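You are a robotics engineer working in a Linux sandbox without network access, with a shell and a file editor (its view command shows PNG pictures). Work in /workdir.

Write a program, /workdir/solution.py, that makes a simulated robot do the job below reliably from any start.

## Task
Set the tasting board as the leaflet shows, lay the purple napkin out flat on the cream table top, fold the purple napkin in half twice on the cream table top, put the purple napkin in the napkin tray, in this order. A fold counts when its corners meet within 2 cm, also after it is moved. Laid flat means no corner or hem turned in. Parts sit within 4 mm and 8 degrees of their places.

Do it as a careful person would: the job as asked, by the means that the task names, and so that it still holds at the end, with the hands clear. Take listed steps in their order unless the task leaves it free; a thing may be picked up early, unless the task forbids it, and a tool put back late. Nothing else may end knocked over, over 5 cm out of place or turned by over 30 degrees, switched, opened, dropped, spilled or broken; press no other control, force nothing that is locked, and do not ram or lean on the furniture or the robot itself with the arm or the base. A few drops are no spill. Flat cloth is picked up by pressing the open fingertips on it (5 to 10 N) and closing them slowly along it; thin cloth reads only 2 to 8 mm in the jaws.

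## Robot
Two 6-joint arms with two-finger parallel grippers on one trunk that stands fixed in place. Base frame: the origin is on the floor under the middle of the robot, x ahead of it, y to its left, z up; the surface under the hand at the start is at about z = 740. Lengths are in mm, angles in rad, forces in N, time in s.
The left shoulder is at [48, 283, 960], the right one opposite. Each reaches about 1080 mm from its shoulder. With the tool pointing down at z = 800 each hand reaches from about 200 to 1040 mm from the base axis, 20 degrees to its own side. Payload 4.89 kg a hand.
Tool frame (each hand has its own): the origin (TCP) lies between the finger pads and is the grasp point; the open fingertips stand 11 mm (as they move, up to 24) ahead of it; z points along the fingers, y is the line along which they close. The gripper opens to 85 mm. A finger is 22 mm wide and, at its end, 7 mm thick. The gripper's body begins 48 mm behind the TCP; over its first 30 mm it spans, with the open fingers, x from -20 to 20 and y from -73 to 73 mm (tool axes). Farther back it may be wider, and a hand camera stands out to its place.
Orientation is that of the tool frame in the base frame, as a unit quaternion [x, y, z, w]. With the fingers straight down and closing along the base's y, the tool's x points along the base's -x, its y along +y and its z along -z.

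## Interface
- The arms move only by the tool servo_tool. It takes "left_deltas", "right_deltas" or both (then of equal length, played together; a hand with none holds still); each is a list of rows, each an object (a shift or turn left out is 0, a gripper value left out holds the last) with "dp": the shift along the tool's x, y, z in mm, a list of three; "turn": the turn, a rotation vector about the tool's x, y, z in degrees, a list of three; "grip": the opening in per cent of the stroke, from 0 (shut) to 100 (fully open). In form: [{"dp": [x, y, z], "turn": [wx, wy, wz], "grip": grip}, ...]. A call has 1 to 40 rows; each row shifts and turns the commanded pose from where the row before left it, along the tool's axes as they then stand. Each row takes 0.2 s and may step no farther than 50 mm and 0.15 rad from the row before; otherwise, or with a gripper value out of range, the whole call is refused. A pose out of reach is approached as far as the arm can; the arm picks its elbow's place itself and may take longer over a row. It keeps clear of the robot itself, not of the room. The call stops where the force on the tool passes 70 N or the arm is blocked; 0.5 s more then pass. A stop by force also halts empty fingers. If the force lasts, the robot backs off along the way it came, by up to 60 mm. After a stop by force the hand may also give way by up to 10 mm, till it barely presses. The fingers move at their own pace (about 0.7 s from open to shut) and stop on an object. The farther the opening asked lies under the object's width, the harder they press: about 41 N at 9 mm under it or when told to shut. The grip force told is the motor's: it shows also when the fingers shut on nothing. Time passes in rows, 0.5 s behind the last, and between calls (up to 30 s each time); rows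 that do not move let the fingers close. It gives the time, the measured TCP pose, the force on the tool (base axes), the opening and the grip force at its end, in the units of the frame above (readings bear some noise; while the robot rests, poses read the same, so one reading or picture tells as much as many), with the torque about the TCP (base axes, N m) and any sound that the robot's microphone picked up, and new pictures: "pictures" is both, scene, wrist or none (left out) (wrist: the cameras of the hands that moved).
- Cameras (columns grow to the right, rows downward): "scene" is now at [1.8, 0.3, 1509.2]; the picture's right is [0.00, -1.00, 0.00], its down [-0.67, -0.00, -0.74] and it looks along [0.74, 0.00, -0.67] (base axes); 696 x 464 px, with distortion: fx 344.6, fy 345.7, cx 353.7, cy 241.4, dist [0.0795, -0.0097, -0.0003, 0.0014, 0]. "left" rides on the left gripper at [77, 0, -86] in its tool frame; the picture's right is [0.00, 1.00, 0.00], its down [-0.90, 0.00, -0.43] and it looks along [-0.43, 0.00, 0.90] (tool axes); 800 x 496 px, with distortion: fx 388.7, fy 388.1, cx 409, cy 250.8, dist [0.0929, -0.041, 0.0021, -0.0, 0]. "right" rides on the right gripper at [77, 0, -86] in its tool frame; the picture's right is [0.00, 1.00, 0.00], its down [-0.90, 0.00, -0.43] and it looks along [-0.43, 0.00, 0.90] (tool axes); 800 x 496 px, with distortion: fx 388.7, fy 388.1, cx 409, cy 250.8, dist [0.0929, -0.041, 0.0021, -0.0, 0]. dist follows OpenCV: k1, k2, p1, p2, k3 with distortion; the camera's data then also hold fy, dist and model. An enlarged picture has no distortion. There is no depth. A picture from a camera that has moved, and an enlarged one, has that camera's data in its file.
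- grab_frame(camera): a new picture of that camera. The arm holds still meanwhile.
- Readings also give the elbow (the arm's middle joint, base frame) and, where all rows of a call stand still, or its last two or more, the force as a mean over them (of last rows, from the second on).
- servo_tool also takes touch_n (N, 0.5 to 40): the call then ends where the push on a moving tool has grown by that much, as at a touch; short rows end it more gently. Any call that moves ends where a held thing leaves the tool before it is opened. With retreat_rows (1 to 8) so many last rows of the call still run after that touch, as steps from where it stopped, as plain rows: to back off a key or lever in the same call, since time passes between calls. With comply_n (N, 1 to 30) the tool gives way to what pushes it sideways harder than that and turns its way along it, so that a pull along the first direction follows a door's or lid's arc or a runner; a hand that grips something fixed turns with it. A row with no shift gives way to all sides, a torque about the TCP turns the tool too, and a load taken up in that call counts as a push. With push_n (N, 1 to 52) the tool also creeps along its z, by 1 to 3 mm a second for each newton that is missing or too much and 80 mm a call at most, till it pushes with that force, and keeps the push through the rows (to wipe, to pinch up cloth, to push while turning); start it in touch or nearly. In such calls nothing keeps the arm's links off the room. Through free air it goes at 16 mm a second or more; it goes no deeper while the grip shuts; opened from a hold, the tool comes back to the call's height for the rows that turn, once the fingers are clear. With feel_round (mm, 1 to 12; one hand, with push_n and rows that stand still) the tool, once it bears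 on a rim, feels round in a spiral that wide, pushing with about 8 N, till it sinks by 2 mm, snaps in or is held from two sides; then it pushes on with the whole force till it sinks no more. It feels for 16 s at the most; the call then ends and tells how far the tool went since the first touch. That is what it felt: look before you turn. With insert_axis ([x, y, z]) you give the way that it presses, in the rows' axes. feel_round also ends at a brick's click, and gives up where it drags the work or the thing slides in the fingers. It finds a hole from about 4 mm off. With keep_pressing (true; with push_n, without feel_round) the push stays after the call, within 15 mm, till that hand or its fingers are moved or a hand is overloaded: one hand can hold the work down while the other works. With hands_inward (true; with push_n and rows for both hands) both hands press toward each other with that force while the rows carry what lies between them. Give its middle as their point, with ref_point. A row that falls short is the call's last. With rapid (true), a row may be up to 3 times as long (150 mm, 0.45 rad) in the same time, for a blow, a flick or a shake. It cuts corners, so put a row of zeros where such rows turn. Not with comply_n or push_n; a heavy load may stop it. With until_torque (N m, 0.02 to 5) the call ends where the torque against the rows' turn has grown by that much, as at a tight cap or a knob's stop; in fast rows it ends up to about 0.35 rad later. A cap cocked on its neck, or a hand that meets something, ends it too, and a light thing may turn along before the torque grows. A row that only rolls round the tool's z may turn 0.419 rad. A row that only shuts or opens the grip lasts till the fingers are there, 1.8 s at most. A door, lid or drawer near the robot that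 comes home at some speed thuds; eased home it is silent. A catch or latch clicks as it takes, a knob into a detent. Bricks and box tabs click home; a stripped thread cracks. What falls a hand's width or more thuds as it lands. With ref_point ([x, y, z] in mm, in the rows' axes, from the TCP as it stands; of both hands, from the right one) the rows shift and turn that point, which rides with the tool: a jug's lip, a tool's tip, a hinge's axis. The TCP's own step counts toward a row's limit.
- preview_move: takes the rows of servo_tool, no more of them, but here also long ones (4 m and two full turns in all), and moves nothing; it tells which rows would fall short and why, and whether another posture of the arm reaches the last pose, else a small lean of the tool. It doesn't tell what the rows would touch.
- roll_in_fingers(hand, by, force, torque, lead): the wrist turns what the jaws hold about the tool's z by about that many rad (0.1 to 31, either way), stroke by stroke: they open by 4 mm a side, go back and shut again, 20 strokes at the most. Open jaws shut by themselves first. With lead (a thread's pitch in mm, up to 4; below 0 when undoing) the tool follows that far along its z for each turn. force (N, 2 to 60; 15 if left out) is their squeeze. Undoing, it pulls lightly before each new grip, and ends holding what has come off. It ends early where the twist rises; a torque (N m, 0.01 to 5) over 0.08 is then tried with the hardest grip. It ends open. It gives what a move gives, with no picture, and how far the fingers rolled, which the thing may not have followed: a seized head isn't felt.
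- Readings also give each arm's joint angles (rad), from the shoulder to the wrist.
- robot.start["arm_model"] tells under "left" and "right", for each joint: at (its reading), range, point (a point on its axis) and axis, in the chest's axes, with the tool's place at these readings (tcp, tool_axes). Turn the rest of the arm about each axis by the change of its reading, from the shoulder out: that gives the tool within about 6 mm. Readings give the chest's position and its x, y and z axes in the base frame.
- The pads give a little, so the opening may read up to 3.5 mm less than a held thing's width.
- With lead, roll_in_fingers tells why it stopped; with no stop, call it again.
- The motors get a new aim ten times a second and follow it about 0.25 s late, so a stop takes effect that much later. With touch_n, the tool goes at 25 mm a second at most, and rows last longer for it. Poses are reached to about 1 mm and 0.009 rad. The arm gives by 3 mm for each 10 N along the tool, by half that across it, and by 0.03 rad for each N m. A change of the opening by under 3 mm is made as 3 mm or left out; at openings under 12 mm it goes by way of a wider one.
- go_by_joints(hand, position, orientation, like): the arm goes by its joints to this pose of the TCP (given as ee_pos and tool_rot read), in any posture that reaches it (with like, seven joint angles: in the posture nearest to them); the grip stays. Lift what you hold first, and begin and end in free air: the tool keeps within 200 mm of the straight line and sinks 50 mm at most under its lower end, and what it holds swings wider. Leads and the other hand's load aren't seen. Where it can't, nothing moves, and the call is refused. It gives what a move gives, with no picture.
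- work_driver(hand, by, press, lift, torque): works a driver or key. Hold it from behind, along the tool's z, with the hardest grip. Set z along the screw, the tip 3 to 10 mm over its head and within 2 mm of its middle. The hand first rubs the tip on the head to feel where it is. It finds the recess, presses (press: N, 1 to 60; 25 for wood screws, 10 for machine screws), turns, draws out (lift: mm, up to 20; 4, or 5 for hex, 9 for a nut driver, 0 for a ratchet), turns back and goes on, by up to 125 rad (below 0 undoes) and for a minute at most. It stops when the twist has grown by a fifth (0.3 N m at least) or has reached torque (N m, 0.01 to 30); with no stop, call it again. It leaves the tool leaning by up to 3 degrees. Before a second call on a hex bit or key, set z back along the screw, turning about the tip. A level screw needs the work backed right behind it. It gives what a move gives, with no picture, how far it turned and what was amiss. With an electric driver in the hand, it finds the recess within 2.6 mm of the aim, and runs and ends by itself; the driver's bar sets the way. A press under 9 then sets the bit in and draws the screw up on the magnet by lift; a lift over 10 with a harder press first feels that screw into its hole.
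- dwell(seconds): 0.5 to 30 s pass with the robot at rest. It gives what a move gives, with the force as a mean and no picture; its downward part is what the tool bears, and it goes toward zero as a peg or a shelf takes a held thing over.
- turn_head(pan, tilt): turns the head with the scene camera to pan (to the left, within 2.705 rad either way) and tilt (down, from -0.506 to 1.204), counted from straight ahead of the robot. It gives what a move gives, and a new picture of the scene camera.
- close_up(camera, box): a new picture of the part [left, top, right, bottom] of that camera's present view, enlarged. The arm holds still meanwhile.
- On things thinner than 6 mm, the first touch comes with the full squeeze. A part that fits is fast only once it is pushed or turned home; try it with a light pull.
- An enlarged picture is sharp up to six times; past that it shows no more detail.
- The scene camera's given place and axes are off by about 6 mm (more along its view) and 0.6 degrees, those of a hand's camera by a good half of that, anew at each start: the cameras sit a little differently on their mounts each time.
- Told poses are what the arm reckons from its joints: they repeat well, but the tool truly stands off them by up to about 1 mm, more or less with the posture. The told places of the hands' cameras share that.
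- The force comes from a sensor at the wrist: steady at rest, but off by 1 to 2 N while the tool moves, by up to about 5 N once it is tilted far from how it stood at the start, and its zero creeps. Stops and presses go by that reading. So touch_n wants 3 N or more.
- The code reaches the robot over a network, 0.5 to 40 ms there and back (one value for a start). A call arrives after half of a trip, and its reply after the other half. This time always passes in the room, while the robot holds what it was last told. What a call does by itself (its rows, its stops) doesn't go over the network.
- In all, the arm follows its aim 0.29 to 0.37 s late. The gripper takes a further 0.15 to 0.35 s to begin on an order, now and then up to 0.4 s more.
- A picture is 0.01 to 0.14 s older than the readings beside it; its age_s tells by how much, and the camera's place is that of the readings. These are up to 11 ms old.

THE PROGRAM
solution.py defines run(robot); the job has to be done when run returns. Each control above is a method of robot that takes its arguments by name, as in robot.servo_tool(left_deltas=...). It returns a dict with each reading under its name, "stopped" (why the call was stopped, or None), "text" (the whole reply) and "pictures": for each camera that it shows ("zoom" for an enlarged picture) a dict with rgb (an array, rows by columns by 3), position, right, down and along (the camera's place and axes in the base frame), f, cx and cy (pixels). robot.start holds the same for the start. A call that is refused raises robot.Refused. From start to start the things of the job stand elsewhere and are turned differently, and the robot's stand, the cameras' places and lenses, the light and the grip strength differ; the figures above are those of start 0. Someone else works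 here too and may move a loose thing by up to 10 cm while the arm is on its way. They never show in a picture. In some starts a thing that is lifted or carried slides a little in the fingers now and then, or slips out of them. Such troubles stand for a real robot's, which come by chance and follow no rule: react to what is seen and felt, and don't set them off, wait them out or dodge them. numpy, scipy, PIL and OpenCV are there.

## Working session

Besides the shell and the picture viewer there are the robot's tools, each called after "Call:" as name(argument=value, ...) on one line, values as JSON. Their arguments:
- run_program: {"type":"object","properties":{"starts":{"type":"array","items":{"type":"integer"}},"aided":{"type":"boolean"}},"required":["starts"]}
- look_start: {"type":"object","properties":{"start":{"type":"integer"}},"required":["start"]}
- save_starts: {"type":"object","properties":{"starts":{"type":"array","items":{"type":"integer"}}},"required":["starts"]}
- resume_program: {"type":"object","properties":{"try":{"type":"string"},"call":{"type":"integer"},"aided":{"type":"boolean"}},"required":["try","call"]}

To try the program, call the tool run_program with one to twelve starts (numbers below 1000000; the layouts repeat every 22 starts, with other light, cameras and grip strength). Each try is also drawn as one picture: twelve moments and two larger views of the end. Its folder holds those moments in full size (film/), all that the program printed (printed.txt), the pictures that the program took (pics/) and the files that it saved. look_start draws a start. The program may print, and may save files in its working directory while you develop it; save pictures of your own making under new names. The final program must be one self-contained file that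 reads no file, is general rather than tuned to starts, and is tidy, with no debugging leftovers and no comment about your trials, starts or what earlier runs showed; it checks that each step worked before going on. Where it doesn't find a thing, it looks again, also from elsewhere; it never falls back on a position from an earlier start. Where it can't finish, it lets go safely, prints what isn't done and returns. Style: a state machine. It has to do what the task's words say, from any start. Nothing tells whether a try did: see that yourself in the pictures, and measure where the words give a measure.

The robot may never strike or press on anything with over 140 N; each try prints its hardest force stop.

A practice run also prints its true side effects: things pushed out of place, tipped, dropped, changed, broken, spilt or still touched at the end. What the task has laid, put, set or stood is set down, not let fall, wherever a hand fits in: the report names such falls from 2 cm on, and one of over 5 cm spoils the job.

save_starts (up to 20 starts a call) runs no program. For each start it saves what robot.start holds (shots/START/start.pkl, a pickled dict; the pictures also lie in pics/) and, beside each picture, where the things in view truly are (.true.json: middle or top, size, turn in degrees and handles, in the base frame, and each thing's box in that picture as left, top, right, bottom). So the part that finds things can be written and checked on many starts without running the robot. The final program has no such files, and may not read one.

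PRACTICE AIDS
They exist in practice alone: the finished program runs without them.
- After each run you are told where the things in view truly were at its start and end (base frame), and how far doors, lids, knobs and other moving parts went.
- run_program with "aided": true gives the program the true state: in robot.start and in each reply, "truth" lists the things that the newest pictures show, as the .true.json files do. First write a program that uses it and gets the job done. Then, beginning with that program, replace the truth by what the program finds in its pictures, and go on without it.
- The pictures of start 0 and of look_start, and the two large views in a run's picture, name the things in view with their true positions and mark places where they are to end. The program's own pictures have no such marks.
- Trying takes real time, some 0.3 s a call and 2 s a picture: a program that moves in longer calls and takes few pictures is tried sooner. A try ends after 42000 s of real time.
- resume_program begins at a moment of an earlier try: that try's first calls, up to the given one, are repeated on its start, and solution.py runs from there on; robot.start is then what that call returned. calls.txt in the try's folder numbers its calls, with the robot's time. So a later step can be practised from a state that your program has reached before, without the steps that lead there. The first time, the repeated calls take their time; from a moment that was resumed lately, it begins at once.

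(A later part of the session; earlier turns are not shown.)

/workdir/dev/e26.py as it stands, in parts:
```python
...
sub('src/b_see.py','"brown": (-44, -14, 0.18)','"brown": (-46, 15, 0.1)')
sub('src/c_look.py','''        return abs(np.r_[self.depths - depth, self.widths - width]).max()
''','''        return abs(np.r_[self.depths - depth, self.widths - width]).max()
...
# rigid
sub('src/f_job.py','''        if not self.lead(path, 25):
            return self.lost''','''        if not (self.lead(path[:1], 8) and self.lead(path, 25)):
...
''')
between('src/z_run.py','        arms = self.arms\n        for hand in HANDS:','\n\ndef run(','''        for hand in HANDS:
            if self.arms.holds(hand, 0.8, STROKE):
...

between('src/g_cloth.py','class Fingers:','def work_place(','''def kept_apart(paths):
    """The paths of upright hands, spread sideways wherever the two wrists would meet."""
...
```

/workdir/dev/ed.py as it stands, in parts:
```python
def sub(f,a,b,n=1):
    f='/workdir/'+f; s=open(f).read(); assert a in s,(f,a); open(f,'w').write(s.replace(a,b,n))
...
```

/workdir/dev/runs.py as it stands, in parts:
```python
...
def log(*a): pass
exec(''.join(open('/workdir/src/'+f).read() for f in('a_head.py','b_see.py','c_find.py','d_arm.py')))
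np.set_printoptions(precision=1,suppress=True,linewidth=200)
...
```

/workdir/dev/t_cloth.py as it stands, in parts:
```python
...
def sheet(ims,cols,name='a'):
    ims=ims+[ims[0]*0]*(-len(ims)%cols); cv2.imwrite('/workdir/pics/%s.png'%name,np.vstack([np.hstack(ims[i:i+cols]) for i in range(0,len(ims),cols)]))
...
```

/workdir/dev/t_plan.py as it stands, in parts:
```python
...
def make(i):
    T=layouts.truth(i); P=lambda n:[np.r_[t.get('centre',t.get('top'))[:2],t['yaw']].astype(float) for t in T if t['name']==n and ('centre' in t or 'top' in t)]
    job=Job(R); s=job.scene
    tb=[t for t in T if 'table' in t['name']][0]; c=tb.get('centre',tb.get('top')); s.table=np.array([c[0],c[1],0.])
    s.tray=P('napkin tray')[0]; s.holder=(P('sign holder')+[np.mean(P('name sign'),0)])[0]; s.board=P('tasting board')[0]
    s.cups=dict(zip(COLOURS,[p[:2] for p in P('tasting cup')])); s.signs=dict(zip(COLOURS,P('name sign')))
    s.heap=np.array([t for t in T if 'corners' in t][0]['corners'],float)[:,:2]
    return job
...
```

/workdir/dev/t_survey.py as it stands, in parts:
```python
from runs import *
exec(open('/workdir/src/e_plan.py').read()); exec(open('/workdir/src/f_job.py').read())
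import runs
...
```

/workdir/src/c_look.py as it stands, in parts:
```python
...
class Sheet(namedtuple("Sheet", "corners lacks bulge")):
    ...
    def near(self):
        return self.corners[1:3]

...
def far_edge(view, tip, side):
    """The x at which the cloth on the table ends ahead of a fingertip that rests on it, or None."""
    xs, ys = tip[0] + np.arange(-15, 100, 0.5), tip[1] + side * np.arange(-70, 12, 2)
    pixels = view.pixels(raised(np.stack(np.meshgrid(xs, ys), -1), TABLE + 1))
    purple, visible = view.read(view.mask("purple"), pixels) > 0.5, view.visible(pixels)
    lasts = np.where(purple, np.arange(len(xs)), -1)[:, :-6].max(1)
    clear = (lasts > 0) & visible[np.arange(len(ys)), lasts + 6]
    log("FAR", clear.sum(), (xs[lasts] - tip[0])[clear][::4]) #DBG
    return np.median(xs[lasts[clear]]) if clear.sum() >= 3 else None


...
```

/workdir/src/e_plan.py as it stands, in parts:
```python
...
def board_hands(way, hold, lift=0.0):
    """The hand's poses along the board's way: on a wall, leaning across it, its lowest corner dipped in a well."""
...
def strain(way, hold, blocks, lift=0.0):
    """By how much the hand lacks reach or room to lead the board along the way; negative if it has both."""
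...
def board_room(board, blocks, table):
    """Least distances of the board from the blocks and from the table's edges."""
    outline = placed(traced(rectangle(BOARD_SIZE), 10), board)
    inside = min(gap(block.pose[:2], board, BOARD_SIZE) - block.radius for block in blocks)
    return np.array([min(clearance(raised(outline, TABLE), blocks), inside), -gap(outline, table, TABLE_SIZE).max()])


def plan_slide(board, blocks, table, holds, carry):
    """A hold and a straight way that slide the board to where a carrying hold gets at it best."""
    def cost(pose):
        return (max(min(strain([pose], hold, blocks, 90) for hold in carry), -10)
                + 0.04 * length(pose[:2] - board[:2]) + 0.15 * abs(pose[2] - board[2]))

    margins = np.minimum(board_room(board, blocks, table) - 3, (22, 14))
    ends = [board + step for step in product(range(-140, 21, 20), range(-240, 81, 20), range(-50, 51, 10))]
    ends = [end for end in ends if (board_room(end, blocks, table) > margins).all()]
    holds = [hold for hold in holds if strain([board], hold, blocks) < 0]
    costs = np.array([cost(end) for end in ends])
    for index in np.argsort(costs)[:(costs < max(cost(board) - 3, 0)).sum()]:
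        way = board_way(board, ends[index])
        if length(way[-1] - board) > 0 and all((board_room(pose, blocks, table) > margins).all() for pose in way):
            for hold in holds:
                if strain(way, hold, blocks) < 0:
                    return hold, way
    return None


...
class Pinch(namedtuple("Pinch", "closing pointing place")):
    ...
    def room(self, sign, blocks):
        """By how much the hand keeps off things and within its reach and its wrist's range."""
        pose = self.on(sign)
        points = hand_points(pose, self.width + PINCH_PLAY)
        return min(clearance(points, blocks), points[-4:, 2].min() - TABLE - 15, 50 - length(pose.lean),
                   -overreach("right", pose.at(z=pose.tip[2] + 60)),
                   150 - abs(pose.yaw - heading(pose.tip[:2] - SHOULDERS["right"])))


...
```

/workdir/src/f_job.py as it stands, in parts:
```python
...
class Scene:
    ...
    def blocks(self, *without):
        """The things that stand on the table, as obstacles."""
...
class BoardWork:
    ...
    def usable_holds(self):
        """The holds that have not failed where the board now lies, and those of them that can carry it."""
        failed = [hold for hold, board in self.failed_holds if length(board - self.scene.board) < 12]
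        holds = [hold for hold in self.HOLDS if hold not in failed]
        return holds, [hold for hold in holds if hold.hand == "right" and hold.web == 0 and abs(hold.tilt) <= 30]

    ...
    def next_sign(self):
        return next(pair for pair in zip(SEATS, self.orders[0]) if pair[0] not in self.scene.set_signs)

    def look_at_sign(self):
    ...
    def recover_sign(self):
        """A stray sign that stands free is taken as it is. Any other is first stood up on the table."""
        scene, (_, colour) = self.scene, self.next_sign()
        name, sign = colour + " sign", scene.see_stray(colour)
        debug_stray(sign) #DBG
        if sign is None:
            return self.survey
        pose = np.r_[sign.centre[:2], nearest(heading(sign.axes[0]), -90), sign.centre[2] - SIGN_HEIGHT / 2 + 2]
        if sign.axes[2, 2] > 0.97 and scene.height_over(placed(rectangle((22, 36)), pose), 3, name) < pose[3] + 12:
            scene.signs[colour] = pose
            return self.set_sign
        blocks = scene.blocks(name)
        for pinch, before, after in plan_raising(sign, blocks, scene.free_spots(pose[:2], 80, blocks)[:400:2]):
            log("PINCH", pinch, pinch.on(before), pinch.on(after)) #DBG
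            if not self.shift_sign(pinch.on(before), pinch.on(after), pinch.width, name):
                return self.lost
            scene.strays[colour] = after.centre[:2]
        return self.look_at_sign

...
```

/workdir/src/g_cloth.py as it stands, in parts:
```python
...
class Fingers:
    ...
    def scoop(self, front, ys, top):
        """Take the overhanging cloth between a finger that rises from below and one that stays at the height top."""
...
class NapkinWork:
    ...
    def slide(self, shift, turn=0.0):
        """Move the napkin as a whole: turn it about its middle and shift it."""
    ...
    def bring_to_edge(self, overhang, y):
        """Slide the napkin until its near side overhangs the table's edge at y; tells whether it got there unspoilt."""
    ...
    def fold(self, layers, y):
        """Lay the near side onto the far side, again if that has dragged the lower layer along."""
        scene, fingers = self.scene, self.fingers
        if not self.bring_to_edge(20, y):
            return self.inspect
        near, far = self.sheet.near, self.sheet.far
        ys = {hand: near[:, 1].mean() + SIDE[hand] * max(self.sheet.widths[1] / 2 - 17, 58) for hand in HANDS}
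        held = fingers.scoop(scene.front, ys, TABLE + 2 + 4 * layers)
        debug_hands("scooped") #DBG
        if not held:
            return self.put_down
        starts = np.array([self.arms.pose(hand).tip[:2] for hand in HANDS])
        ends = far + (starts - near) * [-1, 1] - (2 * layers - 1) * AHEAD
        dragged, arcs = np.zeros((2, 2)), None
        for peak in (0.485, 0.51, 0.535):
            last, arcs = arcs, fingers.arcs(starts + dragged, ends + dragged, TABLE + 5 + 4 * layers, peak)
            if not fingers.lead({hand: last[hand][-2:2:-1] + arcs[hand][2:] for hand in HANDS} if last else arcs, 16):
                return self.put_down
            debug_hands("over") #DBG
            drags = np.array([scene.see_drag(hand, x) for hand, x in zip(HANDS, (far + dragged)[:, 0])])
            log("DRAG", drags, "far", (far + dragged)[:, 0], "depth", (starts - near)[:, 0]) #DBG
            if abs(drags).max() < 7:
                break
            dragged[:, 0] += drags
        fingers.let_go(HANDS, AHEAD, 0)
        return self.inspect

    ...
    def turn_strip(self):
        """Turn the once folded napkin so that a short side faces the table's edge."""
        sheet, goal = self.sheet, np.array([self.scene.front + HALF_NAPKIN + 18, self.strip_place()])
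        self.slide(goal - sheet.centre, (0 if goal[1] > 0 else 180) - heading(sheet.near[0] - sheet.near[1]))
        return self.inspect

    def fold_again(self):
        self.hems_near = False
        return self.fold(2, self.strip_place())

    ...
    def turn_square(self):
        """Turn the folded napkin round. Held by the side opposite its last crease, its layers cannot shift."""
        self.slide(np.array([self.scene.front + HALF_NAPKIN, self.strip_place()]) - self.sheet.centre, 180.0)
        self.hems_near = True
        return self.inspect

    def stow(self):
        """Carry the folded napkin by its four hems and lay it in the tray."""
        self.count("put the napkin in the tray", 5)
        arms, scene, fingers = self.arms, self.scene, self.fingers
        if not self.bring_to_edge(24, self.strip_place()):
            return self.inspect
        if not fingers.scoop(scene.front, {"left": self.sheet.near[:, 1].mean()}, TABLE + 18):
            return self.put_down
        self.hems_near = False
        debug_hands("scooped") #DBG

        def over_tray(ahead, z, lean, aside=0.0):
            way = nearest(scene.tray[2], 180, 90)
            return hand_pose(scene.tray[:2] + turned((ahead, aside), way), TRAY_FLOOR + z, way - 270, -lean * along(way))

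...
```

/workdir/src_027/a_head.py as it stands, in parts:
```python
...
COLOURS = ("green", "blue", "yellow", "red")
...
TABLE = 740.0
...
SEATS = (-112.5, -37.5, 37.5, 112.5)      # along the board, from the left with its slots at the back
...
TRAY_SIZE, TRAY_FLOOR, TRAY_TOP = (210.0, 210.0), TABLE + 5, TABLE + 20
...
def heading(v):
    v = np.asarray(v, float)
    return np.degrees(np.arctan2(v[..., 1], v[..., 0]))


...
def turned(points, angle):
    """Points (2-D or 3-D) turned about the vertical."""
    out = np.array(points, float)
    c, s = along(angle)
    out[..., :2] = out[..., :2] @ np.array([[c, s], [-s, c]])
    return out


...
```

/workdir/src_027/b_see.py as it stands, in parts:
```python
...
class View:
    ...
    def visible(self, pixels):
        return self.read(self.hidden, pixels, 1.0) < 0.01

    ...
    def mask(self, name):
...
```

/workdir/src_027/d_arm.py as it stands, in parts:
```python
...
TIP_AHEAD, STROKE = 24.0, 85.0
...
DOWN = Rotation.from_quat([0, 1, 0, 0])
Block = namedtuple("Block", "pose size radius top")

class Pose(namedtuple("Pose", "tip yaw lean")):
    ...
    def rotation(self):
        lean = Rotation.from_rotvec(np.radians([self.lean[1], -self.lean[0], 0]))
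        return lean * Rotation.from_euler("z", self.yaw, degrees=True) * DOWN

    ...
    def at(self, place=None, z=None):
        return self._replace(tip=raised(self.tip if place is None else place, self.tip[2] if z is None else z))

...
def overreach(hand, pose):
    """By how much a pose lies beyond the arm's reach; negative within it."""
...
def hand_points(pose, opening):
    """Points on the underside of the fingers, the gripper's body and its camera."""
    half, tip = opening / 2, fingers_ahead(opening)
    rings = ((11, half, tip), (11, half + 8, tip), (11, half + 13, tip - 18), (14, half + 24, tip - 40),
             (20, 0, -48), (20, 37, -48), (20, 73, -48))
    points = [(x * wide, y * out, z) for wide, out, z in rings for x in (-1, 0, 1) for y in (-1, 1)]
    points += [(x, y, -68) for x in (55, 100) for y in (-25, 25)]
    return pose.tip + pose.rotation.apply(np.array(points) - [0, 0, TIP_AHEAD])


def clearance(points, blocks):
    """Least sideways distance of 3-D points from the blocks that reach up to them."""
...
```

```bash
cd /workdir; sed -n 1,172p src/c_find.py; cat dev/t_plan.py; cat dev/t_stray.py; grep -n -A22 "STATE recover_sign" runs/028_start191/log.txt | cut -c1-160 | head -30
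```

```text
# ------------------------------------------------------------------ finding the rigid things

BOARD_SHAPES = [prism(rectangle(BOARD_SIZE), TABLE, BOARD_TOP),
                *(raised(circle(22.5, (u, WELL_LINE)), BOARD_TOP) for u in SEATS),
                *(raised(rectangle(SLOT_SIZE, (u, SLOT_LINE)), BOARD_TOP) for u in SEATS)]
HOLDER_SHAPE = prism(rectangle(HOLDER_SIZE), TABLE, HOLDER_FLOOR)
TRAY_SHAPE = prism(rectangle(TRAY_SIZE), TABLE, TRAY_TOP)
Sign = namedtuple("Sign", "centre axes")                    # axes: along its width, out of a face, toward its top end
FINGERTIP = {"near": 9.8, "far": -10.7, "ahead": 8.9}      # the edges that the hand camera sees, in tool axes


def cup_rim(foot):
    return raised(circle(CUP_RADIUS), foot + CUP_HEIGHT)


def cup_shape(foot=TABLE):
    return np.vstack([raised(circle(19), foot), cup_rim(foot)])


def sign_shape(foot):
    return prism(rectangle(SIGN_SIZE), foot + 8, foot + SIGN_HEIGHT)


def mount_error(views, tool, rotation, opening):
    """How far a hand camera sits off its told place, in tool axes, from where it sees the open fingers.

    tool and rotation are the tool's place and orientation at the last view.
    """
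    light = cv2.resize(np.max([view.light for view in views], 0), None, fx=3, fy=3, interpolation=cv2.INTER_CUBIC)
    _, labels = cv2.connectedComponents(cv2.morphologyEx(np.uint8(light < 0.6), cv2.MORPH_OPEN, np.ones((9, 9))))
    fingers = np.uint8(np.isin(labels, labels[-1][labels[-1] > 0]))
    rows, columns = np.nonzero(cv2.morphologyEx(fingers, cv2.MORPH_GRADIENT, np.ones((3, 3))))
    rays = rotation.inv().apply(views[-1].rays((np.c_[columns, rows] - 1) / 3))
    rays = rays[rays[:, 0] > -1.02 * rays[:, 2]]
    slopes, sums = [], []
    for side in (1, -1):
        x, y, z = rays[side * rays[:, 1] > 0].T
        if len(x) < 200:
            return None
        top, tip, flank = (np.median(v[v < np.percentile(v, 0.5) + 0.005]) for v in (-x / z, side * y / z, -side * y / x))
        slopes += [[1, 0, top], [0, side, -tip], [flank, side, 0]]
        sums += [FINGERTIP["near"] + top * FINGERTIP["ahead"], opening / 2 - tip * FINGERTIP["ahead"],
                 opening / 2 + flank * FINGERTIP["far"]]
    place = np.linalg.lstsq(np.array(slopes), np.array(sums), rcond=None)[0]
    error = place - rotation.inv().apply(views[-1].origin - tool)
    return error if abs(np.array(slopes) @ place - sums).max() < 1.0 and length(error) < 28 else None


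def find_table(views):
    """Pose of the table top, with its long side across."""
    chart = evidence(views, "cream", raised(GRID, TABLE))
    xs, ys = GRID[:, 0, 0], GRID[0, :, 1]
    front = xs[np.argmax(np.cumsum(0.3 - chart[:50, abs(ys) < 400].mean(1)))] + CELL / 2
    band = chart[(xs > front + 8) & (xs < front + 300)].mean(0)
    half = int(TABLE_SIZE[1] / 2 / CELL)
    ends = np.r_[[-1] * 4, [1] * 4, np.zeros(2 * half - 7), [1] * 4, [-1] * 4]
    return np.array([front + TABLE_SIZE[0] / 2, ys[np.correlate(band, ends, "same").argmax()], 0])


def table_chart(views, name, z, table, miss=-1):
    return evidence(views, name, raised(GRID, z), miss) * (gap(GRID, table - [18, 0, 0], TABLE_SIZE) < -8)


def fit_board(views, pose, spans=(12, 8, 4, 2, 1.5)):
    """Pose of the board near the given one. A single view may misjudge its distance, so that is left free."""
    found = fit(views, BOARD_SHAPES, pose, spans)
    pose = found.pose
    if len(views) == 1:
        found = fit(views, BOARD_SHAPES, pose, (4, 2, 1.5), (1, 1, 1, 1))
        sight = views[0].axes[2]
        pose = found.pose[:3] - np.r_[sight[:2] / sight[2] * found.pose[3], 0]
    log('board',found,pose) #DBG
    return pose if found.support > 0.45 and found.count > 80 else None


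def find_board(views, table, holder):
    chart = np.max([table_chart(views, name, BOARD_TOP - 8, table) for name in ("wood", *COLOURS)], 0)
    if holder is not None:
        chart[gap(GRID, holder, HOLDER_SIZE) < 0] *= 0.3
    score, pose = best_match(chart, BOARD_SIZE, range(0, 180, 4))
    log('boardscore',score) #DBG
    if score < 0.4:
        return None
    pose = fit(views, BOARD_SHAPES[:1], pose).pose
    return fit_board(views, max((fit(views, BOARD_SHAPES, pose + [0, 0, turn], (4, 2)) for turn in (0, 180)),
                                key=lambda found: found.support).pose, (4, 2, 1.5))


def find_tray(views, table):
    score, pose = best_match(table_chart(views, "brown", TRAY_TOP - 8, table), TRAY_SIZE, range(0, 90, 4))
    log('trayscore',score) #DBG
    return fit(views, [TRAY_SHAPE], pose).pose if score > 0.5 else None


def fit_holder(views, pose):
    found = fit(views, [HOLDER_SHAPE], pose)
    log('holder',found) #DBG
    return found.pose if found.support > 0.35 and found.count > 30 else None


def find_holder(views, table, board):
    chart = table_chart(views, "wood", HOLDER_FLOOR, table)
    for colour in COLOURS:
        chart[table_chart(views, colour, HOLDER_FLOOR, table) > -0.5] = 0
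    if board is not None:
        chart[gap(GRID, board, BOARD_SIZE) < 14] = 0
    score, pose = best_match(chart, HOLDER_SIZE, range(-180, 0, 3))
    return fit_holder(views, pose) if score > 0.4 else None


def sign_score(views, colour, pose, foot, shifts):
    """How well the views show a sign standing at the pose, for each shift along its face."""
    u = np.arange(-30, 30.1, 2)
    places = placed(np.outer(np.add.outer(shifts, u), AHEAD), pose)
    chart = evidence(views, colour, np.stack([raised(places, foot + z) for z in (22, 28, 34, 57, 58.5)]))
    weights = np.where(abs(u) < 19, 1 / 19, np.where(abs(u) > 23, -0.5 / 8, 0))
    return np.minimum(*(part.mean(0).reshape(len(shifts), -1) @ weights for part in (chart[:3], chart[3:])))


def find_sign(views, colour, holder):
    """Pose of the sign of this colour as it stands in the holder, with the height of its foot as a fourth value."""
    shifts = np.arange(-110, 111, 2.0)
    score = sign_score(views, colour, holder, HOLDER_FLOOR, shifts)
    log('signscore',colour,score.max()) #DBG
    if score.max() < 0.1:
        return None
    pose = np.r_[placed(shifts[score.argmax()] * AHEAD, holder), holder[2]]
    pose = fit(views, [sign_shape(HOLDER_FLOOR)], pose, (4, 2, 1.5), (1, 1, 0, 0), 2).pose
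    return np.r_[placed(local(pose, holder) * AHEAD, holder), holder[2], HOLDER_FLOOR]


def find_patch(views, colour, table):
    """The place on the table that shows most of this colour, or None."""
    charts = [cv2.blur(table_chart(views, colour, TABLE + z, table, 0), (9, 9)) for z in (5, 25, 45)]
    chart = np.max(charts, 0)
    log('patch',colour,chart.max()) #DBG
    return GRID.reshape(-1, 2)[chart.argmax()] if chart.max() > 0.06 else None


def sign_paint():
    """Evenly spread points on a sign, but not on its labels, and the normal at each; the origin is its middle."""
    cells = 2.5 * (np.indices((16, 2, 24)).reshape(3, -1).T - [7.5, 0.5, 11.5])
    return np.moveaxis([(cell + 1.25 * normal, normal) for normal in np.vstack([np.eye(3), -np.eye(3)])
                        for cell in cells[cells @ normal == (cells @ normal).max()]
                        if not (normal[1] and abs(cell[0]) < 18 and 6 < cell[2] < 25)], 1, 0)


def fit_stray(views, colour, around):
    """The Sign, standing, lying or leaning, that covers the colour in the views best, or None."""
    random, (paint, normals) = np.random.default_rng(0), sign_paint()
    images = [cv2.GaussianBlur((2.0 * view.mask(colour) - 1) * (view.hidden == 0), (0, 0), 1.5) for view in views]

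    def covers(centres, turns):
        """For each pose, the solid angle of its paint that meets the colour less that which does not, and the whole."""
        axes, met, whole = turns.inv().as_matrix(), 0, 0
        points = centres[:, None] + paint @ axes
        for view, image in zip(views, images):
            sight = (axes @ (view.origin - centres)[..., None])[..., 0]
            angles = np.maximum(sight @ normals.T - (paint * normals).sum(1), 0) / length(sight)[:, None] ** 3
            met, whole = met + (angles * view.read(image, view.pixels(points))).sum(1), whole + angles.sum(1)
        return met, whole

    centres = raised(around, TABLE + 35) + random.uniform(-1, 1, (300, 200, 3)) * (60, 60, 35)
    centres = centres[evidence(views, colour, centres) > 0.9]
    if len(centres) < 10:
        return None
    centres, turns = random.choice(centres, 1500), Rotation.from_quat(random.normal(size=(1500, 4)))
    for spread in np.geomspace(7, 0.2, 30):
        parents = np.repeat(np.argsort(-covers(centres, turns)[0])[:30], 8)
        steps = spread * random.normal(size=(len(parents), 6)) * (np.arange(len(parents)) % 8 > 0)[:, None]
import sys,os,pickle,time
def log(*a): pass
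src=''.join(open('/workdir/src/'+f).read() for f in sorted(os.listdir('/workdir/src')))
exec(src.replace("TILTS, (0, 180))","TILTS, %s)"%os.environ.get("CAM","(0, 180)")))
np.set_printoptions(precision=1,suppress=True,linewidth=200)
import layouts
class R: start=None
def make(i):
    T=layouts.truth(i); P=lambda n:[np.r_[t.get('centre',t.get('top'))[:2],t['yaw']].astype(float) for t in T if t['name']==n and ('centre' in t or 'top' in t)]
    job=Job(R); s=job.scene
    tb=[t for t in T if 'table' in t['name']][0]; c=tb.get('centre',tb.get('top')); s.table=np.array([c[0],c[1],0.])
    s.tray=P('napkin tray')[0]; s.holder=(P('sign holder')+[np.mean(P('name sign'),0)])[0]; s.board=P('tasting board')[0]
    s.cups=dict(zip(COLOURS,[p[:2] for p in P('tasting cup')])); s.signs=dict(zip(COLOURS,P('name sign')))
    s.heap=np.array([t for t in T if 'corners' in t][0]['corners'],float)[:,:2]
    return job
def trial(job,rng):
    s=job.scene; out=[]
    for k in range(5):
        way=board_way(s.board,job.board_place()[0])
        hold=next((h for h in job.usable_holds()[1] if strain(way,h,s.blocks('board'),84)<0),None)
        if hold: return True,out+[tuple(hold)[2:]]
        t=time.time(); plan=plan_slide(s.board,s.blocks('board'),s.table,*job.usable_holds())
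        if plan is None: return False,out
        out.append((tuple(plan[0]),(plan[1][-1]-s.board).round().tolist(),round(time.time()-t)))
        s.board=plan[1][-1]+rng.normal(0,1.5,3)
    return False,out
if __name__=='__main__':
    rng=np.random.default_rng(int(sys.argv[1])); N=int(sys.argv[2])
    for i in range(20):
        for j in range(N):
            job=make(i); s=job.scene; b0=s.board.copy()
            while j or int(sys.argv[1]):
                s.board=b0+np.r_[along(rng.uniform(0,360))*rng.uniform(50,100),0]
                if (board_room(s.board,s.blocks('board'),s.table)>[5,5]).all(): break
            b=s.board.copy(); ok,out=trial(job,rng); print(i,b,'ok' if ok else 'FAIL',out,flush=True)
import sys,re,itertools; sys.path.insert(0,'/workdir/dev')
from runs import *
rng=np.random.default_rng(int(sys.argv[1]))
base=pic('/workdir/runs/026_start0/pics/172_right')
def views(sign,around):
    V=[]; err=Rotation.from_rotvec(rng.normal(size=3)*.25,degrees=True); dp=rng.normal(size=3)*.6
    for sh in ((45, 120), (-90, 0), (45, -120)):
        pose=within_reach('right',hand_pose(around+sh,FREE_HEIGHT)); R=pose.rotation; tcp=pose.tip-24*pose.axis
        ax=np.array([[0,1,0],[-.903,0,-.43],[-.43,0,.903]])
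        def mk(R2,o,rgb): a=R2.apply(ax); return View(dict(base,position=o,right=a[0],down=a[1],along=a[2],rgb=rgb))
        o=tcp+R.apply([77,0,-86]); img=np.zeros((496,800,3),np.uint8)+np.uint8([210,195,165])
        v=mk(R*err,o+R.apply(dp),img)
        P=sign.centre+np.array(list(itertools.product((-20,20),(-2.5,2.5),(-30,30))))@sign.axes
        big=cv2.resize(img,None,fx=4,fy=4); f=lambda P:cv2.convexHull(np.int32(np.round((v.pixels(P)+.5)*4-.5)))
        cv2.fillConvexPoly(big,f(P),(60,130,60))
        s=np.sign((v.origin-sign.centre)@sign.axes[1])
        if abs((v.origin-sign.centre)@sign.axes[1])>2.5: cv2.fillConvexPoly(big,f(sign.centre+np.array(list(itertools.product((-18,18),(2.5*s,),(6,25))))@sign.axes),(220,210,190))
        V.append(mk(R,o,cv2.resize(big,(800,496),interpolation=cv2.INTER_AREA)))
    return V
for i in range(16):
    tilt=[0,90,90,68,112,35,180,90][i%8]; roll=[0,0,0,0,0,0,0,30][i%8]
    R=Rotation.from_euler('z',rng.uniform(0,360),degrees=True)*Rotation.from_euler('x',tilt,degrees=True)*Rotation.from_euler('z',roll,degrees=True)
    ax=R.inv().as_matrix(); c=np.r_[rng.uniform(620,900),rng.uniform(-600,-200),TABLE+rng.choice([0,22])+abs(ax[:,2])@[20,2.5,30]]
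    s=Sign(c,ax); ar=c[:2]+rng.normal(size=2)*10; f=fit_stray(views(s,ar),'green',ar)
    print(tilt,roll,None if f is None else (f.centre-c,'w',round(np.degrees(np.arccos(np.clip(f.axes[2]@ax[2],-1,1))),1),'n',round(np.degrees(np.arccos(np.clip(abs(f.axes[1]@ax[1]),0,1))),1)))
154:STATE recover_sign
155- #82 t147.3 w421 r[940.4, -224.0, 892.5] F[-0.2, 0.2, -0.1] w85.3 g0 
156- #83 t148.2 w425 r[940.4, -224.4, 892.1] F[0.1, 0.1, 0.1] w85.3 g0 pictures 
157- #84 t150.2 w430 r[806.1, -344.7, 894.1] F[0.1, 0.7, -0.3] w85.3 g0 
158- #85 t151.0 w433 r[806.2, -344.6, 894.3] F[0.0, 0.4, 0.0] w85.3 g0 pictures 
159- #86 t153.1 w437 r[942.1, -464.7, 893.5] F[-0.1, -0.2, 0.4] w85.3 g0 
160- #87 t153.9 w440 r[942.1, -464.1, 893.7] F[-0.3, 0.1, -0.2] w85.3 g0 pictures 
161-stray 0.22 [ 871.5 -336.2  780.9] [[0.25, 0.95, -0.16], [-0.95, 0.22, -0.2], [-0.16, 0.21, 0.97]]
162-STATE survey
163- #88 t158.0 w451 r[559.1, -470.7, 1023.9] F[0.5, 0.6, 0.0] w85.3 g0 
164- #89 t159.8 w454 l[660.4, 470.4, 1054.5] F[-0.5, 0.2, 0.1] w85.3 g0 
165- #90 t160.6 w458 l[660.3, 470.4, 1054.5] F[-0.3, -0.2, -0.1] w85.3 g0 pictures 
166- #91 t162.4 w461 l[779.6, 400.5, 1053.4] F[-0.4, -0.3, 0.2] w85.3 g0 
167- #92 t163.2 w464 l[779.7, 400.3, 1053.3] F[-0.4, -0.4, 0.4] w85.3 g0 pictures 
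168- #93 t165.4 w468 l[801.1, 169.8, 1055.0] F[-0.7, 0.3, -0.1] w85.3 g0 
169- #94 t166.2 w471 l[801.1, 169.8, 1054.9] F[-0.6, 0.1, 0.1] w85.3 g0 pictures 
170- #95 t168.1 w474 l[670.0, 89.7, 1053.4] F[-0.1, 0.1, 0.2] w85.3 g0 
171- #96 t168.9 w476 l[670.2, 89.8, 1053.4] F[-0.1, -0.4, -0.2] w85.3 g0 pictures 
172-mount left [-0.1  2.  -3.9]
173- #97 t172.2 w482 l[558.7, 469.1, 1024.0] F[0.1, -0.4, 0.0] w85.3 g0 
174- #98 t173.8 w484 r[659.5, -469.5, 1053.5] F[-0.1, 0.3, -0.3] w85.3 g0 
175- #99 t174.6 w487 r[659.3, -469.7, 1053.6] F[-0.1, -0.1, -0.2] w85.3 g0 pictures 
176- #100 t176.4 w491 r[780.1, -399.7, 1054.3] F[0.0, -0.6, -0.2] w85.3 g0 
--
201:STATE recover_sign
202- #106 t188.3 w520 r[940.7, -224.5, 893.7] F[0.3, 0.1, -0.3] w85.3 g0 
203- #107 t189.1 w523 r[940.6, -224.2, 894.2] F[-0.5, 0.2, -0.1] w85.3 g0 pictures 
204- #108 t191.4 w529 r[806.1, -342.9, 894.1] F[-0.2, 0.3, 0.0] w85.3 g0 
205- #109 t192.2 w532 r[806.2, -342.4, 894.3] F[0.1, 0.6, 0.1] w85.3 g0 pictures 
206- #110 t194.2 w535 r[940.6, -465.5, 893.3] F[-0.3, 0.5, -0.3] w85.3 g0 
```

```bash
cd /workdir; cp -r src src_028; cat dev/ed.py; cat > /tmp/e.py <<'EOF'
import sys; sys.path.insert(0,'/workdir/dev')
from ed import *
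sub('d_arm.py','''    points += [(x, y, -68) for x in (55, 100) for y in (-25, 25)]
    return pose.tip + pose.rotation.apply(np.array(points) - [0, 0, TIP_AHEAD])''',
'''    return pose.tip + pose.rotation.apply(np.vstack([points, CAMERA_POINTS]) - [0, 0, TIP_AHEAD])''')
sub('d_arm.py','''Block = namedtuple("Block", "pose size radius top")''','''CAMERA_POINTS = np.array([*product(np.linspace(40, 100, 6), np.linspace(-25, 25, 5), [-68]),
                          *product([100], np.linspace(-25, 25, 5), [-86, -104])])
Block = namedtuple("Block", "pose size radius top")''')
sub('e_plan.py','points[-4:, 2].min()','points[-len(CAMERA_POINTS):, 2].min()')
sub('c_find.py','''    images = [cv2.GaussianBlur((2.0 * view.mask(colour) - 1) * (view.hidden == 0), (0, 0), 1.5) for view in views]
''','''    images = []
    for view in views:
        painted = np.any([view.mask(name) for name in COLOURS], 0)
        images.append(cv2.GaussianBlur((view.mask(colour) - 1.0 * ~painted) * (view.hidden == 0), (0, 0), 1.5))
''')
sub('f_job.py','''        return next(pair for pair in zip(SEATS, self.orders[0]) if pair[0] not in self.scene.set_signs)
''','''        """The seat and colour of the sign to set now. One that could not be made out waits for the others."""
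        return min((pair for pair in zip(SEATS, self.orders[0]) if pair[0] not in self.scene.set_signs),
                   key=lambda pair: self.tries[pair[1]])
''')
sub('f_job.py','''        if sign is None:
            return self.survey
        pose = np.r_[sign.centre''','''        if sign is None:
            self.tries[colour] += 1
            return self.survey
        pose = np.r_[sign.centre''')
sub('c_look.py','''    xs, ys = tip[0] + np.arange(-15, 100, 0.5), tip[1] + side * np.arange(-70, 12, 2)''','''    xs, ys = tip[0] + np.arange(-15, 110, 0.5), tip[1] + side * np.arange(-70, 17, 1.5)''')
sub('c_look.py','''    lasts = np.where(purple, np.arange(len(xs)), -1)[:, :-6].max(1)
    clear = (lasts > 0) & visible[np.arange(len(ys)), lasts + 6]
''','''    lasts = np.where(purple, np.arange(len(xs)), -1)[:, :-30].max(1)
    clear = (lasts > 0) & np.take_along_axis(visible, lasts[:, None] + np.arange(6, 30), 1).all(1)
''')
sub('c_look.py','return np.median(xs[lasts[clear]]) if','return np.percentile(xs[lasts[clear]], 65) if')
sub('g_cloth.py','self.bring_to_edge(20, y)','self.bring_to_edge(10 + 5 * layers, y)')
sub('g_cloth.py','''        self.slide(goal - sheet.centre, (0 if goal[1] > 0 else 180) - heading(sheet.near[0] - sheet.near[1]))
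''','''        self.corner_side = -1 if goal[1] > 0 else 1
        self.slide(goal - sheet.centre, 90 + 90 * self.corner_side - heading(sheet.near[0] - sheet.near[1]))
''')
sub('g_cloth.py','''        self.hems_near = True
''','''        self.hems_near, self.corner_side = True, -self.corner_side
''')
sub('g_cloth.py','''        """Carry the folded napkin by its four hems and lay it in the tray."""''','''        """Carry the folded napkin by its four hems, near enough to its corners that they stay together, into the tray."""''')
sub('g_cloth.py','''        if not fingers.scoop(scene.front, {"left": self.sheet.near[:, 1].mean()}, TABLE + 18):''','''        offset = 30 * self.corner_side
        if not fingers.scoop(scene.front, {"left": self.sheet.near[:, 1].mean() + offset}, TABLE + 18):''')
sub('g_cloth.py','turned((ahead, aside), way), TRAY_FLOOR','turned((ahead, aside - offset), way), TRAY_FLOOR')
sub('z_run.py','''        self.hems_near = False
''','''        self.hems_near, self.corner_side = False, 1     # of the folded napkin: do its hems face the robot, at which y end its corners
''')
EOF
python3 /tmp/e.py; cat > /tmp/t.py <<'EOF'
import sys,re,glob,os; sys.path.insert(0,'/workdir/dev')
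from runs import *
EOF
cat dev/runs.py; cd dev; time python3 t_plan.py 0 3
```

```text
def sub(f,a,b,n=1):
    f='/workdir/'+f; s=open(f).read(); assert a in s,(f,a); open(f,'w').write(s.replace(a,b,n))
def between(f,a,b,new):
    f='/workdir/'+f; s=open(f).read(); i=s.index(a); j=s.index(b,i) if b else len(s); open(f,'w').write(s[:i]+new+s[j:])
import sys,pickle,json,time,glob,os
def log(*a): pass
exec(''.join(open('/workdir/src/'+f).read() for f in('a_head.py','b_see.py','c_find.py','d_arm.py')))
np.set_printoptions(precision=1,suppress=True,linewidth=200)
def pic(path):
    d=json.load(open(path+'.json')); d['rgb']=cv2.imread(path+'.png')[:,:,::-1].copy(); return d
def load(run):
    run='/workdir/runs/'+run
    R=pickle.load(open(run+'/rec.pkl','rb')); files=sorted(glob.glob(run+'/pics/*.png'),key=lambda f:int(os.path.basename(f).split('_')[0]))
    groups={}
    for f in files: groups.setdefault(int(os.path.basename(f).split('_')[0]),[]).append(f[:-4])
    G=[groups[k] for k in sorted(groups)]
    assert len(G)==len(R),(len(G),len(R))
    out=[]
    for r,g in zip(R,G):
        for f in g: out.append(dict(r,cam=f.split('_')[-1],file=f))
    return out
def rot(r): return Rotation.from_quat(r[r['cam']+'_tool_rot'])
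def draw(view,items,k=1):
    im=np.uint8(np.clip(view.rgb[...,::-1]*200,0,255)).copy(); im[view.hidden>0]//=2; im=cv2.resize(im,None,fx=k,fy=k,interpolation=cv2.INTER_CUBIC)
    for shapes,pose in items:
      if pose is None: continue
      pose=np.r_[pose,0]
      for s in shapes:
        p,t=silhouette(view,placed(s,pose[:3]),3)
        for q in (view.pixels(p)+.5)*k-.5: cv2.circle(im,tuple(np.int32(np.round(q)).tolist()),0,(0,255,0),-1)
    return im
def errv(T,name,p,per=360):
    if p is None: return None
    c=[t for t in T if t['name']==name and 'centre' in t]
    if not c: return None
    t=min(c,key=lambda t:length(np.array(t['centre'][:2])-p[:2]))
    return np.r_[p[:2]-t['centre'][:2],[wrap(p[2]-t['yaw'],per)] if len(p)>2 else []]
RUNS=['018_start0']+sorted(os.path.basename(f) for f in glob.glob('/workdir/runs/019_*'))Traceback (most recent call last):
  File "/tmp/e.py", line 3, in <module>
    sub('d_arm.py','''    points += [(x, y, -68) for x in (55, 100) for y in (-25, 25)]
    ~~~^^^^^^^^^^^^^^^^^^^^^^^^^^^^^^^^^^^^^^^^^^^^^^^^^^^^^^^^^^^^^^^^^^^^^^^^^^^^^^^^
        return pose.tip + pose.rotation.apply(np.array(points) - [0, 0, TIP_AHEAD])''',
        ^^^^^^^^^^^^^^^^^^^^^^^^^^^^^^^^^^^^^^^^^^^^^^^^^^^^^^^^^^^^^^^^^^^^^^^^^^^^^^^
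    '''    return pose.tip + pose.rotation.apply(np.vstack([points, CAMERA_POINTS]) - [0, 0, TIP_AHEAD])''')
    ^^^^^^^^^^^^^^^^^^^^^^^^^^^^^^^^^^^^^^^^^^^^^^^^^^^^^^^^^^^^^^^^^^^^^^^^^^^^^^^^^^^^^^^^^^^^^^^^^^^^^^^^
  File "/workdir/dev/ed.py", line 2, in sub
    f='/workdir/'+f; s=open(f).read(); assert a in s,(f,a); open(f,'w').write(s.replace(a,b,n))
                       ~~~~^^^
FileNotFoundError: [Errno 2] No such file or directory: '/workdir/d_arm.py'
Traceback (most recent call last):
  File "/workdir/dev/t_plan.py", line 35, in <module>
    b=s.board.copy(); ok,out=trial(job,rng); print(i,b,'ok' if ok else 'FAIL',out,flush=True)
                             ~~~~~^^^^^^^^^
  File "/workdir/dev/t_plan.py", line 19, in trial
    way=board_way(s.board,job.board_place()[0])
                          ~~~~~~~~~~~~~~~^^
  File "<string>", line 1296, in board_place
  File "<string>", line 1104, in blocks
IndexError: index 3 is out of bounds for axis 0 with size 3

real	0m1.007s
user	0m0.588s
sys	0m0.119s
```

```bash
cd /workdir; sed -i "s/sub('\([a-z]_\)/sub('src\/\1/" /tmp/e.py; python3 /tmp/e.py; sed -i "s/s.signs=dict(zip(COLOURS,P('name sign')))/s.signs=dict(zip(COLOURS,[np.r_[p,HOLDER_FLOOR] for p in P('name sign')]))/" dev/t_plan.py; cd dev; time python3 t_plan.py 0 4
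```

```text
0 [964.  82. -86.] ok [(('left', 0.0, 20), [-60.0, 40.0, 0.0], 2), (30,)]
0 [1054.2   91.4  -86. ] ok [(('left', 0.0, 38), [-60.0, -100.0, 0.0], 3), (30,)]
0 [870.9  55.8 -86. ] ok [(10,)]
0 [984.2  36.1 -86. ] ok [(('right', 0.0, 30), [0.0, -40.0, 0.0], 2), (30,)]
1 [1029.  -21.  105.] ok [(('right', -141.0, -38), [-40.0, -20.0, 10.0], 2), (-30,)]
1 [1007.1   46.7  105. ] ok [(('left', 141.0, -10), [-20.0, -80.0, 10.0], 1), (-30,)]
1 [980.4 -85.5 105. ] ok [(-20,)]
1 [954.6  45.7 105. ] ok [(('left', 75.0, -10), [0.0, 0.0, -10.0], 1), (('right', -141.0, -20), [20.0, -160.0, 0.0], 1), (-20,)]
2 [1052.   94.  -93.] ok [(('left', -75.0, 30), [-60.0, -120.0, 0.0], 2), (30,)]
2 [957.9 102.4 -93. ] ok [(('left', -75.0, 10), [20.0, -60.0, 30.0], 2), (30,)]
2 [1017.2  165.7  -93. ] ok [(('left', -75.0, 30), [-20.0, -200.0, 0.0], 2), (30,)]
2 [1063.6  174.3  -93. ] ok [(('left', 0.0, 30), [-80.0, -160.0, 10.0], 2), (30,)]
3 [1030. -213. -118.] ok [(30,)]
3 [1001.8 -265.9 -118. ] ok [(20,)]
3 [1021.7 -298.2 -118. ] ok [(20,)]
3 [1017.3 -308.5 -118. ] ok [(20,)]
4 [1003. -290.  -88.] ok [(10,)]
4 [1052.7 -300.2  -88. ] ok [(20,)]
4 [1067.9 -364.9  -88. ] ok [(30,)]
4 [1058.4 -305.3  -88. ] ok [(20,)]
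5 [1029.  -13.  -79.] ok [(('right', 75.0, 30), [0.0, -60.0, 0.0], 1), (30,)]
5 [967.9  -5.3 -79. ] ok [(('left', -75.0, 10), [-20.0, 80.0, -10.0], 1), (30,)]
5 [959.  -30.5 -79. ] ok [(('right', 75.0, 10), [-40.0, 0.0, -20.0], 1), (10,)]
5 [990.3 -46.9 -79. ] ok [(('right', 75.0, 20), [20.0, -80.0, 0.0], 1), (20,)]
6 [987.  12. 108.] ok [(('right', -75.0, -30), [0.0, -80.0, 0.0], 1), (-30,)]
6 [1015.9  -32.8  108. ] ok [(('right', 0.0, -38), [-20.0, -20.0, 0.0], 1), (-30,)]
6 [991.9 106.3 108. ] ok [(('right', -141.0, -45), [0.0, -160.0, 0.0], 1), (-30,)]
6 [1029.9   67.7  108. ] ok [(('left', 141.0, -38), [-40.0, -160.0, -30.0], 2), (-30,)]
7 [1024.   -8.  -54.] ok [(('right', 0.0, 38), [-20.0, -20.0, 0.0], 2), (30,)]
7 [988.3  32.4 -54. ] ok [(30,)]
7 [987.4 -60.1 -54. ] ok [(20,)]
7 [ 995.5 -100.9  -54. ] ok [(20,)]
8 [1014.   13.  -69.] ok [(('right', 0.0, 38), [0.0, -40.0, 0.0], 1), (30,)]
8 [961.7  61.7 -69. ] ok [(('left', -141.0, 10), [20.0, -120.0, -10.0], 1), (20,)]
8 [991.1  72.2 -69. ] ok [(('left', -141.0, 10), [20.0, -100.0, 0.0], 1), (30,)]
8 [958.3  95.7 -69. ] ok [(('left', -141.0, 10), [20.0, -160.0, -10.0], 1), (20,)]
9 [1016.  -36.  -67.] ok [(30,)]
9 [1015. -129.  -67.] ok [(20,)]
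9 [ 974.7 -111.1  -67. ] ok [(('right', 75.0, 20), [20.0, 0.0, 0.0], 1), (20,)]
9 [962.1 -44.  -67. ] ok [(20,)]
10 [1023.  138.   54.] ok [(('left', 75.0, -38), [-40.0, -220.0, 20.0], 1), (-30,)]
10 [982.5 172.4  54. ] ok [(('left', 0.0, -20), [-20.0, -20.0, 50.0], 2), (('left', 141.0, -10), [20.0, -180.0, 10.0], 1), (-30,)]
10 [987.5 215.9  54. ] ok [(('left', 75.0, -30), [0.0, -200.0, 50.0], 1), (('right', -75.0, -30), [0.0, -60.0, 0.0], 1), (-30,)]
10 [977.4 226.7  54. ] ok [(('left', 0.0, -30), [0.0, -180.0, 50.0], 1), (('right', -75.0, -30), [20.0, -100.0, 0.0], 1), (-30,)]
11 [1008.  -17.  -98.] ok [(('right', 75.0, 20), [0.0, -60.0, 0.0], 1), (30,)]
11 [1025.7  -75.7  -98. ] ok [(('right', 0.0, 30), [-20.0, 0.0, 0.0], 1), (30,)]
11 [1061.5   28.7  -98. ] ok [(('left', -141.0, 38), [-40.0, -140.0, 0.0], 1), (30,)]
11 [1062.7   48.3  -98. ] ok [(('left', -141.0, 38), [-40.0, -160.0, 0.0], 1), (30,)]
12 [1044. -137.   77.] ok [(('right', -75.0, -30), [-20.0, -40.0, 0.0], 1), (-30,)]
12 [1007.3 -220.5   77. ] ok [(-20,)]
12 [1045.4 -208.9   77. ] ok [(('right', 0.0, -30), [-20.0, 0.0, 0.0], 1), (-30,)]
12 [1032.8  -78.5   77. ] ok [(('right', -75.0, -30), [-20.0, -80.0, 0.0], 1), (-30,)]
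13 [1016.  -67.  -96.] ok [(30,)]
13 [1059.7  -99.2  -96. ] ok [(('right', 75.0, 30), [-40.0, 0.0, 0.0], 2), (30,)]
13 [ 985.  -127.7  -96. ] ok [(('right', 75.0, 10), [20.0, -20.0, 0.0], 2), (20,)]
13 [964.9 -70.9 -96. ] ok [(('right', 75.0, 10), [-20.0, -20.0, 0.0], 1), (10,)]
14 [995. -42. -85.] ok [(30,)]
14 [937.7 -63.4 -85. ] ok [(10,)]
14 [947.7 -60.  -85. ] ok [(10,)]
14 [1050.8  -14.2  -85. ] ok [(('right', 75.0, 38), [-40.0, -40.0, 0.0], 2), (30,)]
15 [1045.   36.   64.] ok [(('left', -75.0, -45), [-60.0, 20.0, 30.0], 3), (('left', 75.0, -30), [0.0, -100.0, 0.0], 1), (-30,)]
15 [996.4  73.9  64. ] ok [(('left', 0.0, -45), [20.0, -40.0, 30.0], 1), (('left', 141.0, -20), [-20.0, -80.0, 10.0], 1), (-30,)]
15 [998.4  59.1  64. ] ok [(('left', 0.0, -45), [0.0, 0.0, 50.0], 1), (('left', 141.0, -10), [-40.0, -40.0, 0.0], 1), (-30,)]
15 [955.8  54.9  64. ] FAIL [(('left', 141.0, -30), [-20.0, 0.0, 10.0], 1), (('left', 75.0, -10), [-20.0, 20.0, 0.0], 1)]
16 [988. -48. -77.] ok [(('right', 141.0, 20), [20.0, -40.0, 0.0], 1), (20,)]
16 [1016.7   44.6  -77. ] ok [(('right', 141.0, 30), [0.0, -100.0, 0.0], 1), (30,)]
16 [1051.1  -51.7  -77. ] ok [(('right', 141.0, 38), [-40.0, -20.0, 0.0], 2), (30,)]
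16 [1066.1  -57.6  -77. ] ok [(('right', 0.0, 45), [-40.0, -20.0, 0.0], 2), (30,)]
17 [1011.  -95.   77.] ok [(('right', -75.0, -20), [0.0, -20.0, 10.0], 1), (-30,)]
17 [1021.1 -152.6   77. ] ok [(-30,)]
17 [941.8 -53.5  77. ] ok [(-20,)]
17 [ 983.7 -169.4   77. ] ok [(-20,)]
18 [1002.  -54.  -88.] ok [(('right', 75.0, 20), [20.0, -40.0, 0.0], 1), (30,)]
18 [987.9   5.8 -88. ] ok [(('left', -75.0, 20), [-40.0, 40.0, -10.0], 1), (30,)]
18 [1084.3  -68.7  -88. ] ok [(('right', 75.0, 45), [-60.0, -20.0, 0.0], 1), (30,)]
18 [939.8 -44.5 -88. ] ok [(10,)]
19 [1013.   81.   77.] ok [(('left', 0.0, -30), [-60.0, -80.0, 10.0], 1), (-30,)]
19 [983.   19.5  77. ] ok [(('left', 0.0, -30), [-40.0, -20.0, 10.0], 1), (-30,)]
19 [968.7 118.8  77. ] ok [(('left', 0.0, -20), [-20.0, -120.0, 0.0], 1), (-30,)]
19 [1039.1  158.5   77. ] ok [(('left', 0.0, -30), [-80.0, -160.0, 10.0], 1), (-30,)]
real	1m55.697s
user	1m54.041s
sys	0m0.101s
```

```bash
cd /workdir/dev; cat > /tmp/t.py <<'EOF'
import sys; sys.path.insert(0,'/workdir/dev')
import t_plan as T; from t_plan import *
job=make(15); s=job.scene; s.board=np.array([916,75,74.])
print(s.cups,s.holder,s.tray,s.heap)
for hold in job.usable_holds()[1]:
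    p=board_hands([s.board],hold)[0]
    print(hold,round(overreach('right',p.at(z=p.tip[2]+84))),[round(min(clearance(hand_points(p,66),[b]),99)) for b in s.blocks('board')])
print(board_room(s.board,s.blocks('board'),s.table))
for h in job.HOLDS:
    if strain([s.board],h,s.blocks('board'))<0: print(h)
EOF
python3 /tmp/t.py
```

```text
{'green': array([ 754., -139.]), 'blue': array([809., -25.]), 'yellow': array([692., -32.]), 'red': array([ 623., -151.])} [ 878.8 -218.2  -98. ] [887. 339. -86.] [[830.  61.]
 [837. 169.]
 [675. 204.]
 [674.  31.]]
Hold(hand='right', web=0.0, tilt=0) 90 [99, 99, 99, 86, 99, 99, 99, 99, 99, 99, 63]
Hold(hand='right', web=0.0, tilt=10) 125 [99, 99, 99, 89, 99, 99, 99, 99, 99, 99, 70]
Hold(hand='right', web=0.0, tilt=-10) 57 [99, 99, 99, 84, 99, 99, 99, 99, 99, 99, 56]
Hold(hand='right', web=0.0, tilt=20) 161 [99, 99, 99, 91, 99, 99, 99, 99, 99, 99, 71]
Hold(hand='right', web=0.0, tilt=-20) 27 [99, 99, 99, 82, 99, 99, 99, 99, 99, 99, -35]
Hold(hand='right', web=0.0, tilt=30) 195 [99, 99, 99, 90, 99, 99, 99, 99, 99, 99, 70]
Hold(hand='right', web=0.0, tilt=-30) 3 [99, 99, 99, 82, 99, 99, 99, 99, 99, 99, -48]
[  4.  149.4]
Hold(hand='left', web=0.0, tilt=-10)
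Hold(hand='right', web=-75.0, tilt=-10)
Hold(hand='left', web=75.0, tilt=-10)
Hold(hand='left', web=-75.0, tilt=-10)
```

```bash
cd /workdir; sed -i 's/product(range(-140, 21, 20), range(-240, 81, 20)/product(range(-140, 121, 20), range(-240, 81, 20)/' src/e_plan.py; cd dev; (python3 t_plan.py 1 8 > /tmp/p1.txt & python3 t_plan.py 2 8 > /tmp/p2.txt; wait); grep -c ok /tmp/p1.txt /tmp/p2.txt; grep FAIL /tmp/p1.txt /tmp/p2.txt; grep "^15 " /tmp/p1.txt
```

```text
/tmp/p1.txt:160
/tmp/p2.txt:158
/tmp/p2.txt:15 [1037.6  -63.6   64. ] FAIL []
/tmp/p2.txt:15 [955.3  63.8  64. ] FAIL [(('left', 141.0, -20), [-20.0, 0.0, 10.0], 2), (('left', 75.0, -10), [0.0, 0.0, 10.0], 2)]
15 [968.5  75.2  64. ] ok [(('left', 0.0, -20), [0.0, -20.0, 30.0], 2), (('left', 141.0, -10), [0.0, -60.0, 10.0], 2), (-30,)]
15 [991.1  35.1  64. ] ok [(('right', -75.0, -30), [-40.0, 20.0, 30.0], 2), (('left', 75.0, -10), [0.0, -20.0, 20.0], 2), (-30,)]
15 [986.   61.3  64. ] ok [(('left', 75.0, -30), [20.0, 0.0, 50.0], 2), (('left', 141.0, -10), [-20.0, -80.0, 0.0], 2), (-30,)]
15 [1032.  -51.   64.] ok [(('right', -141.0, -20), [-40.0, -20.0, 20.0], 2), (-30,)]
15 [1032.8   86.6   64. ] ok [(('left', 0.0, -38), [-60.0, -80.0, 40.0], 2), (-30,)]
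15 [1025.7  120.9   64. ] ok [(('left', 75.0, -38), [-20.0, -160.0, 30.0], 2), (('right', 0.0, -38), [-20.0, -20.0, 0.0], 2), (-30,)]
15 [1027.1   84.8   64. ] ok [(('left', 0.0, -45), [-40.0, -80.0, 40.0], 2), (('right', 0.0, -38), [-20.0, 0.0, 0.0], 2), (-30,)]
15 [1004.9  126.8   64. ] ok [(('left', 75.0, -38), [0.0, -180.0, 30.0], 2), (('right', 0.0, -30), [-20.0, 0.0, 0.0], 2), (-30,)]
```

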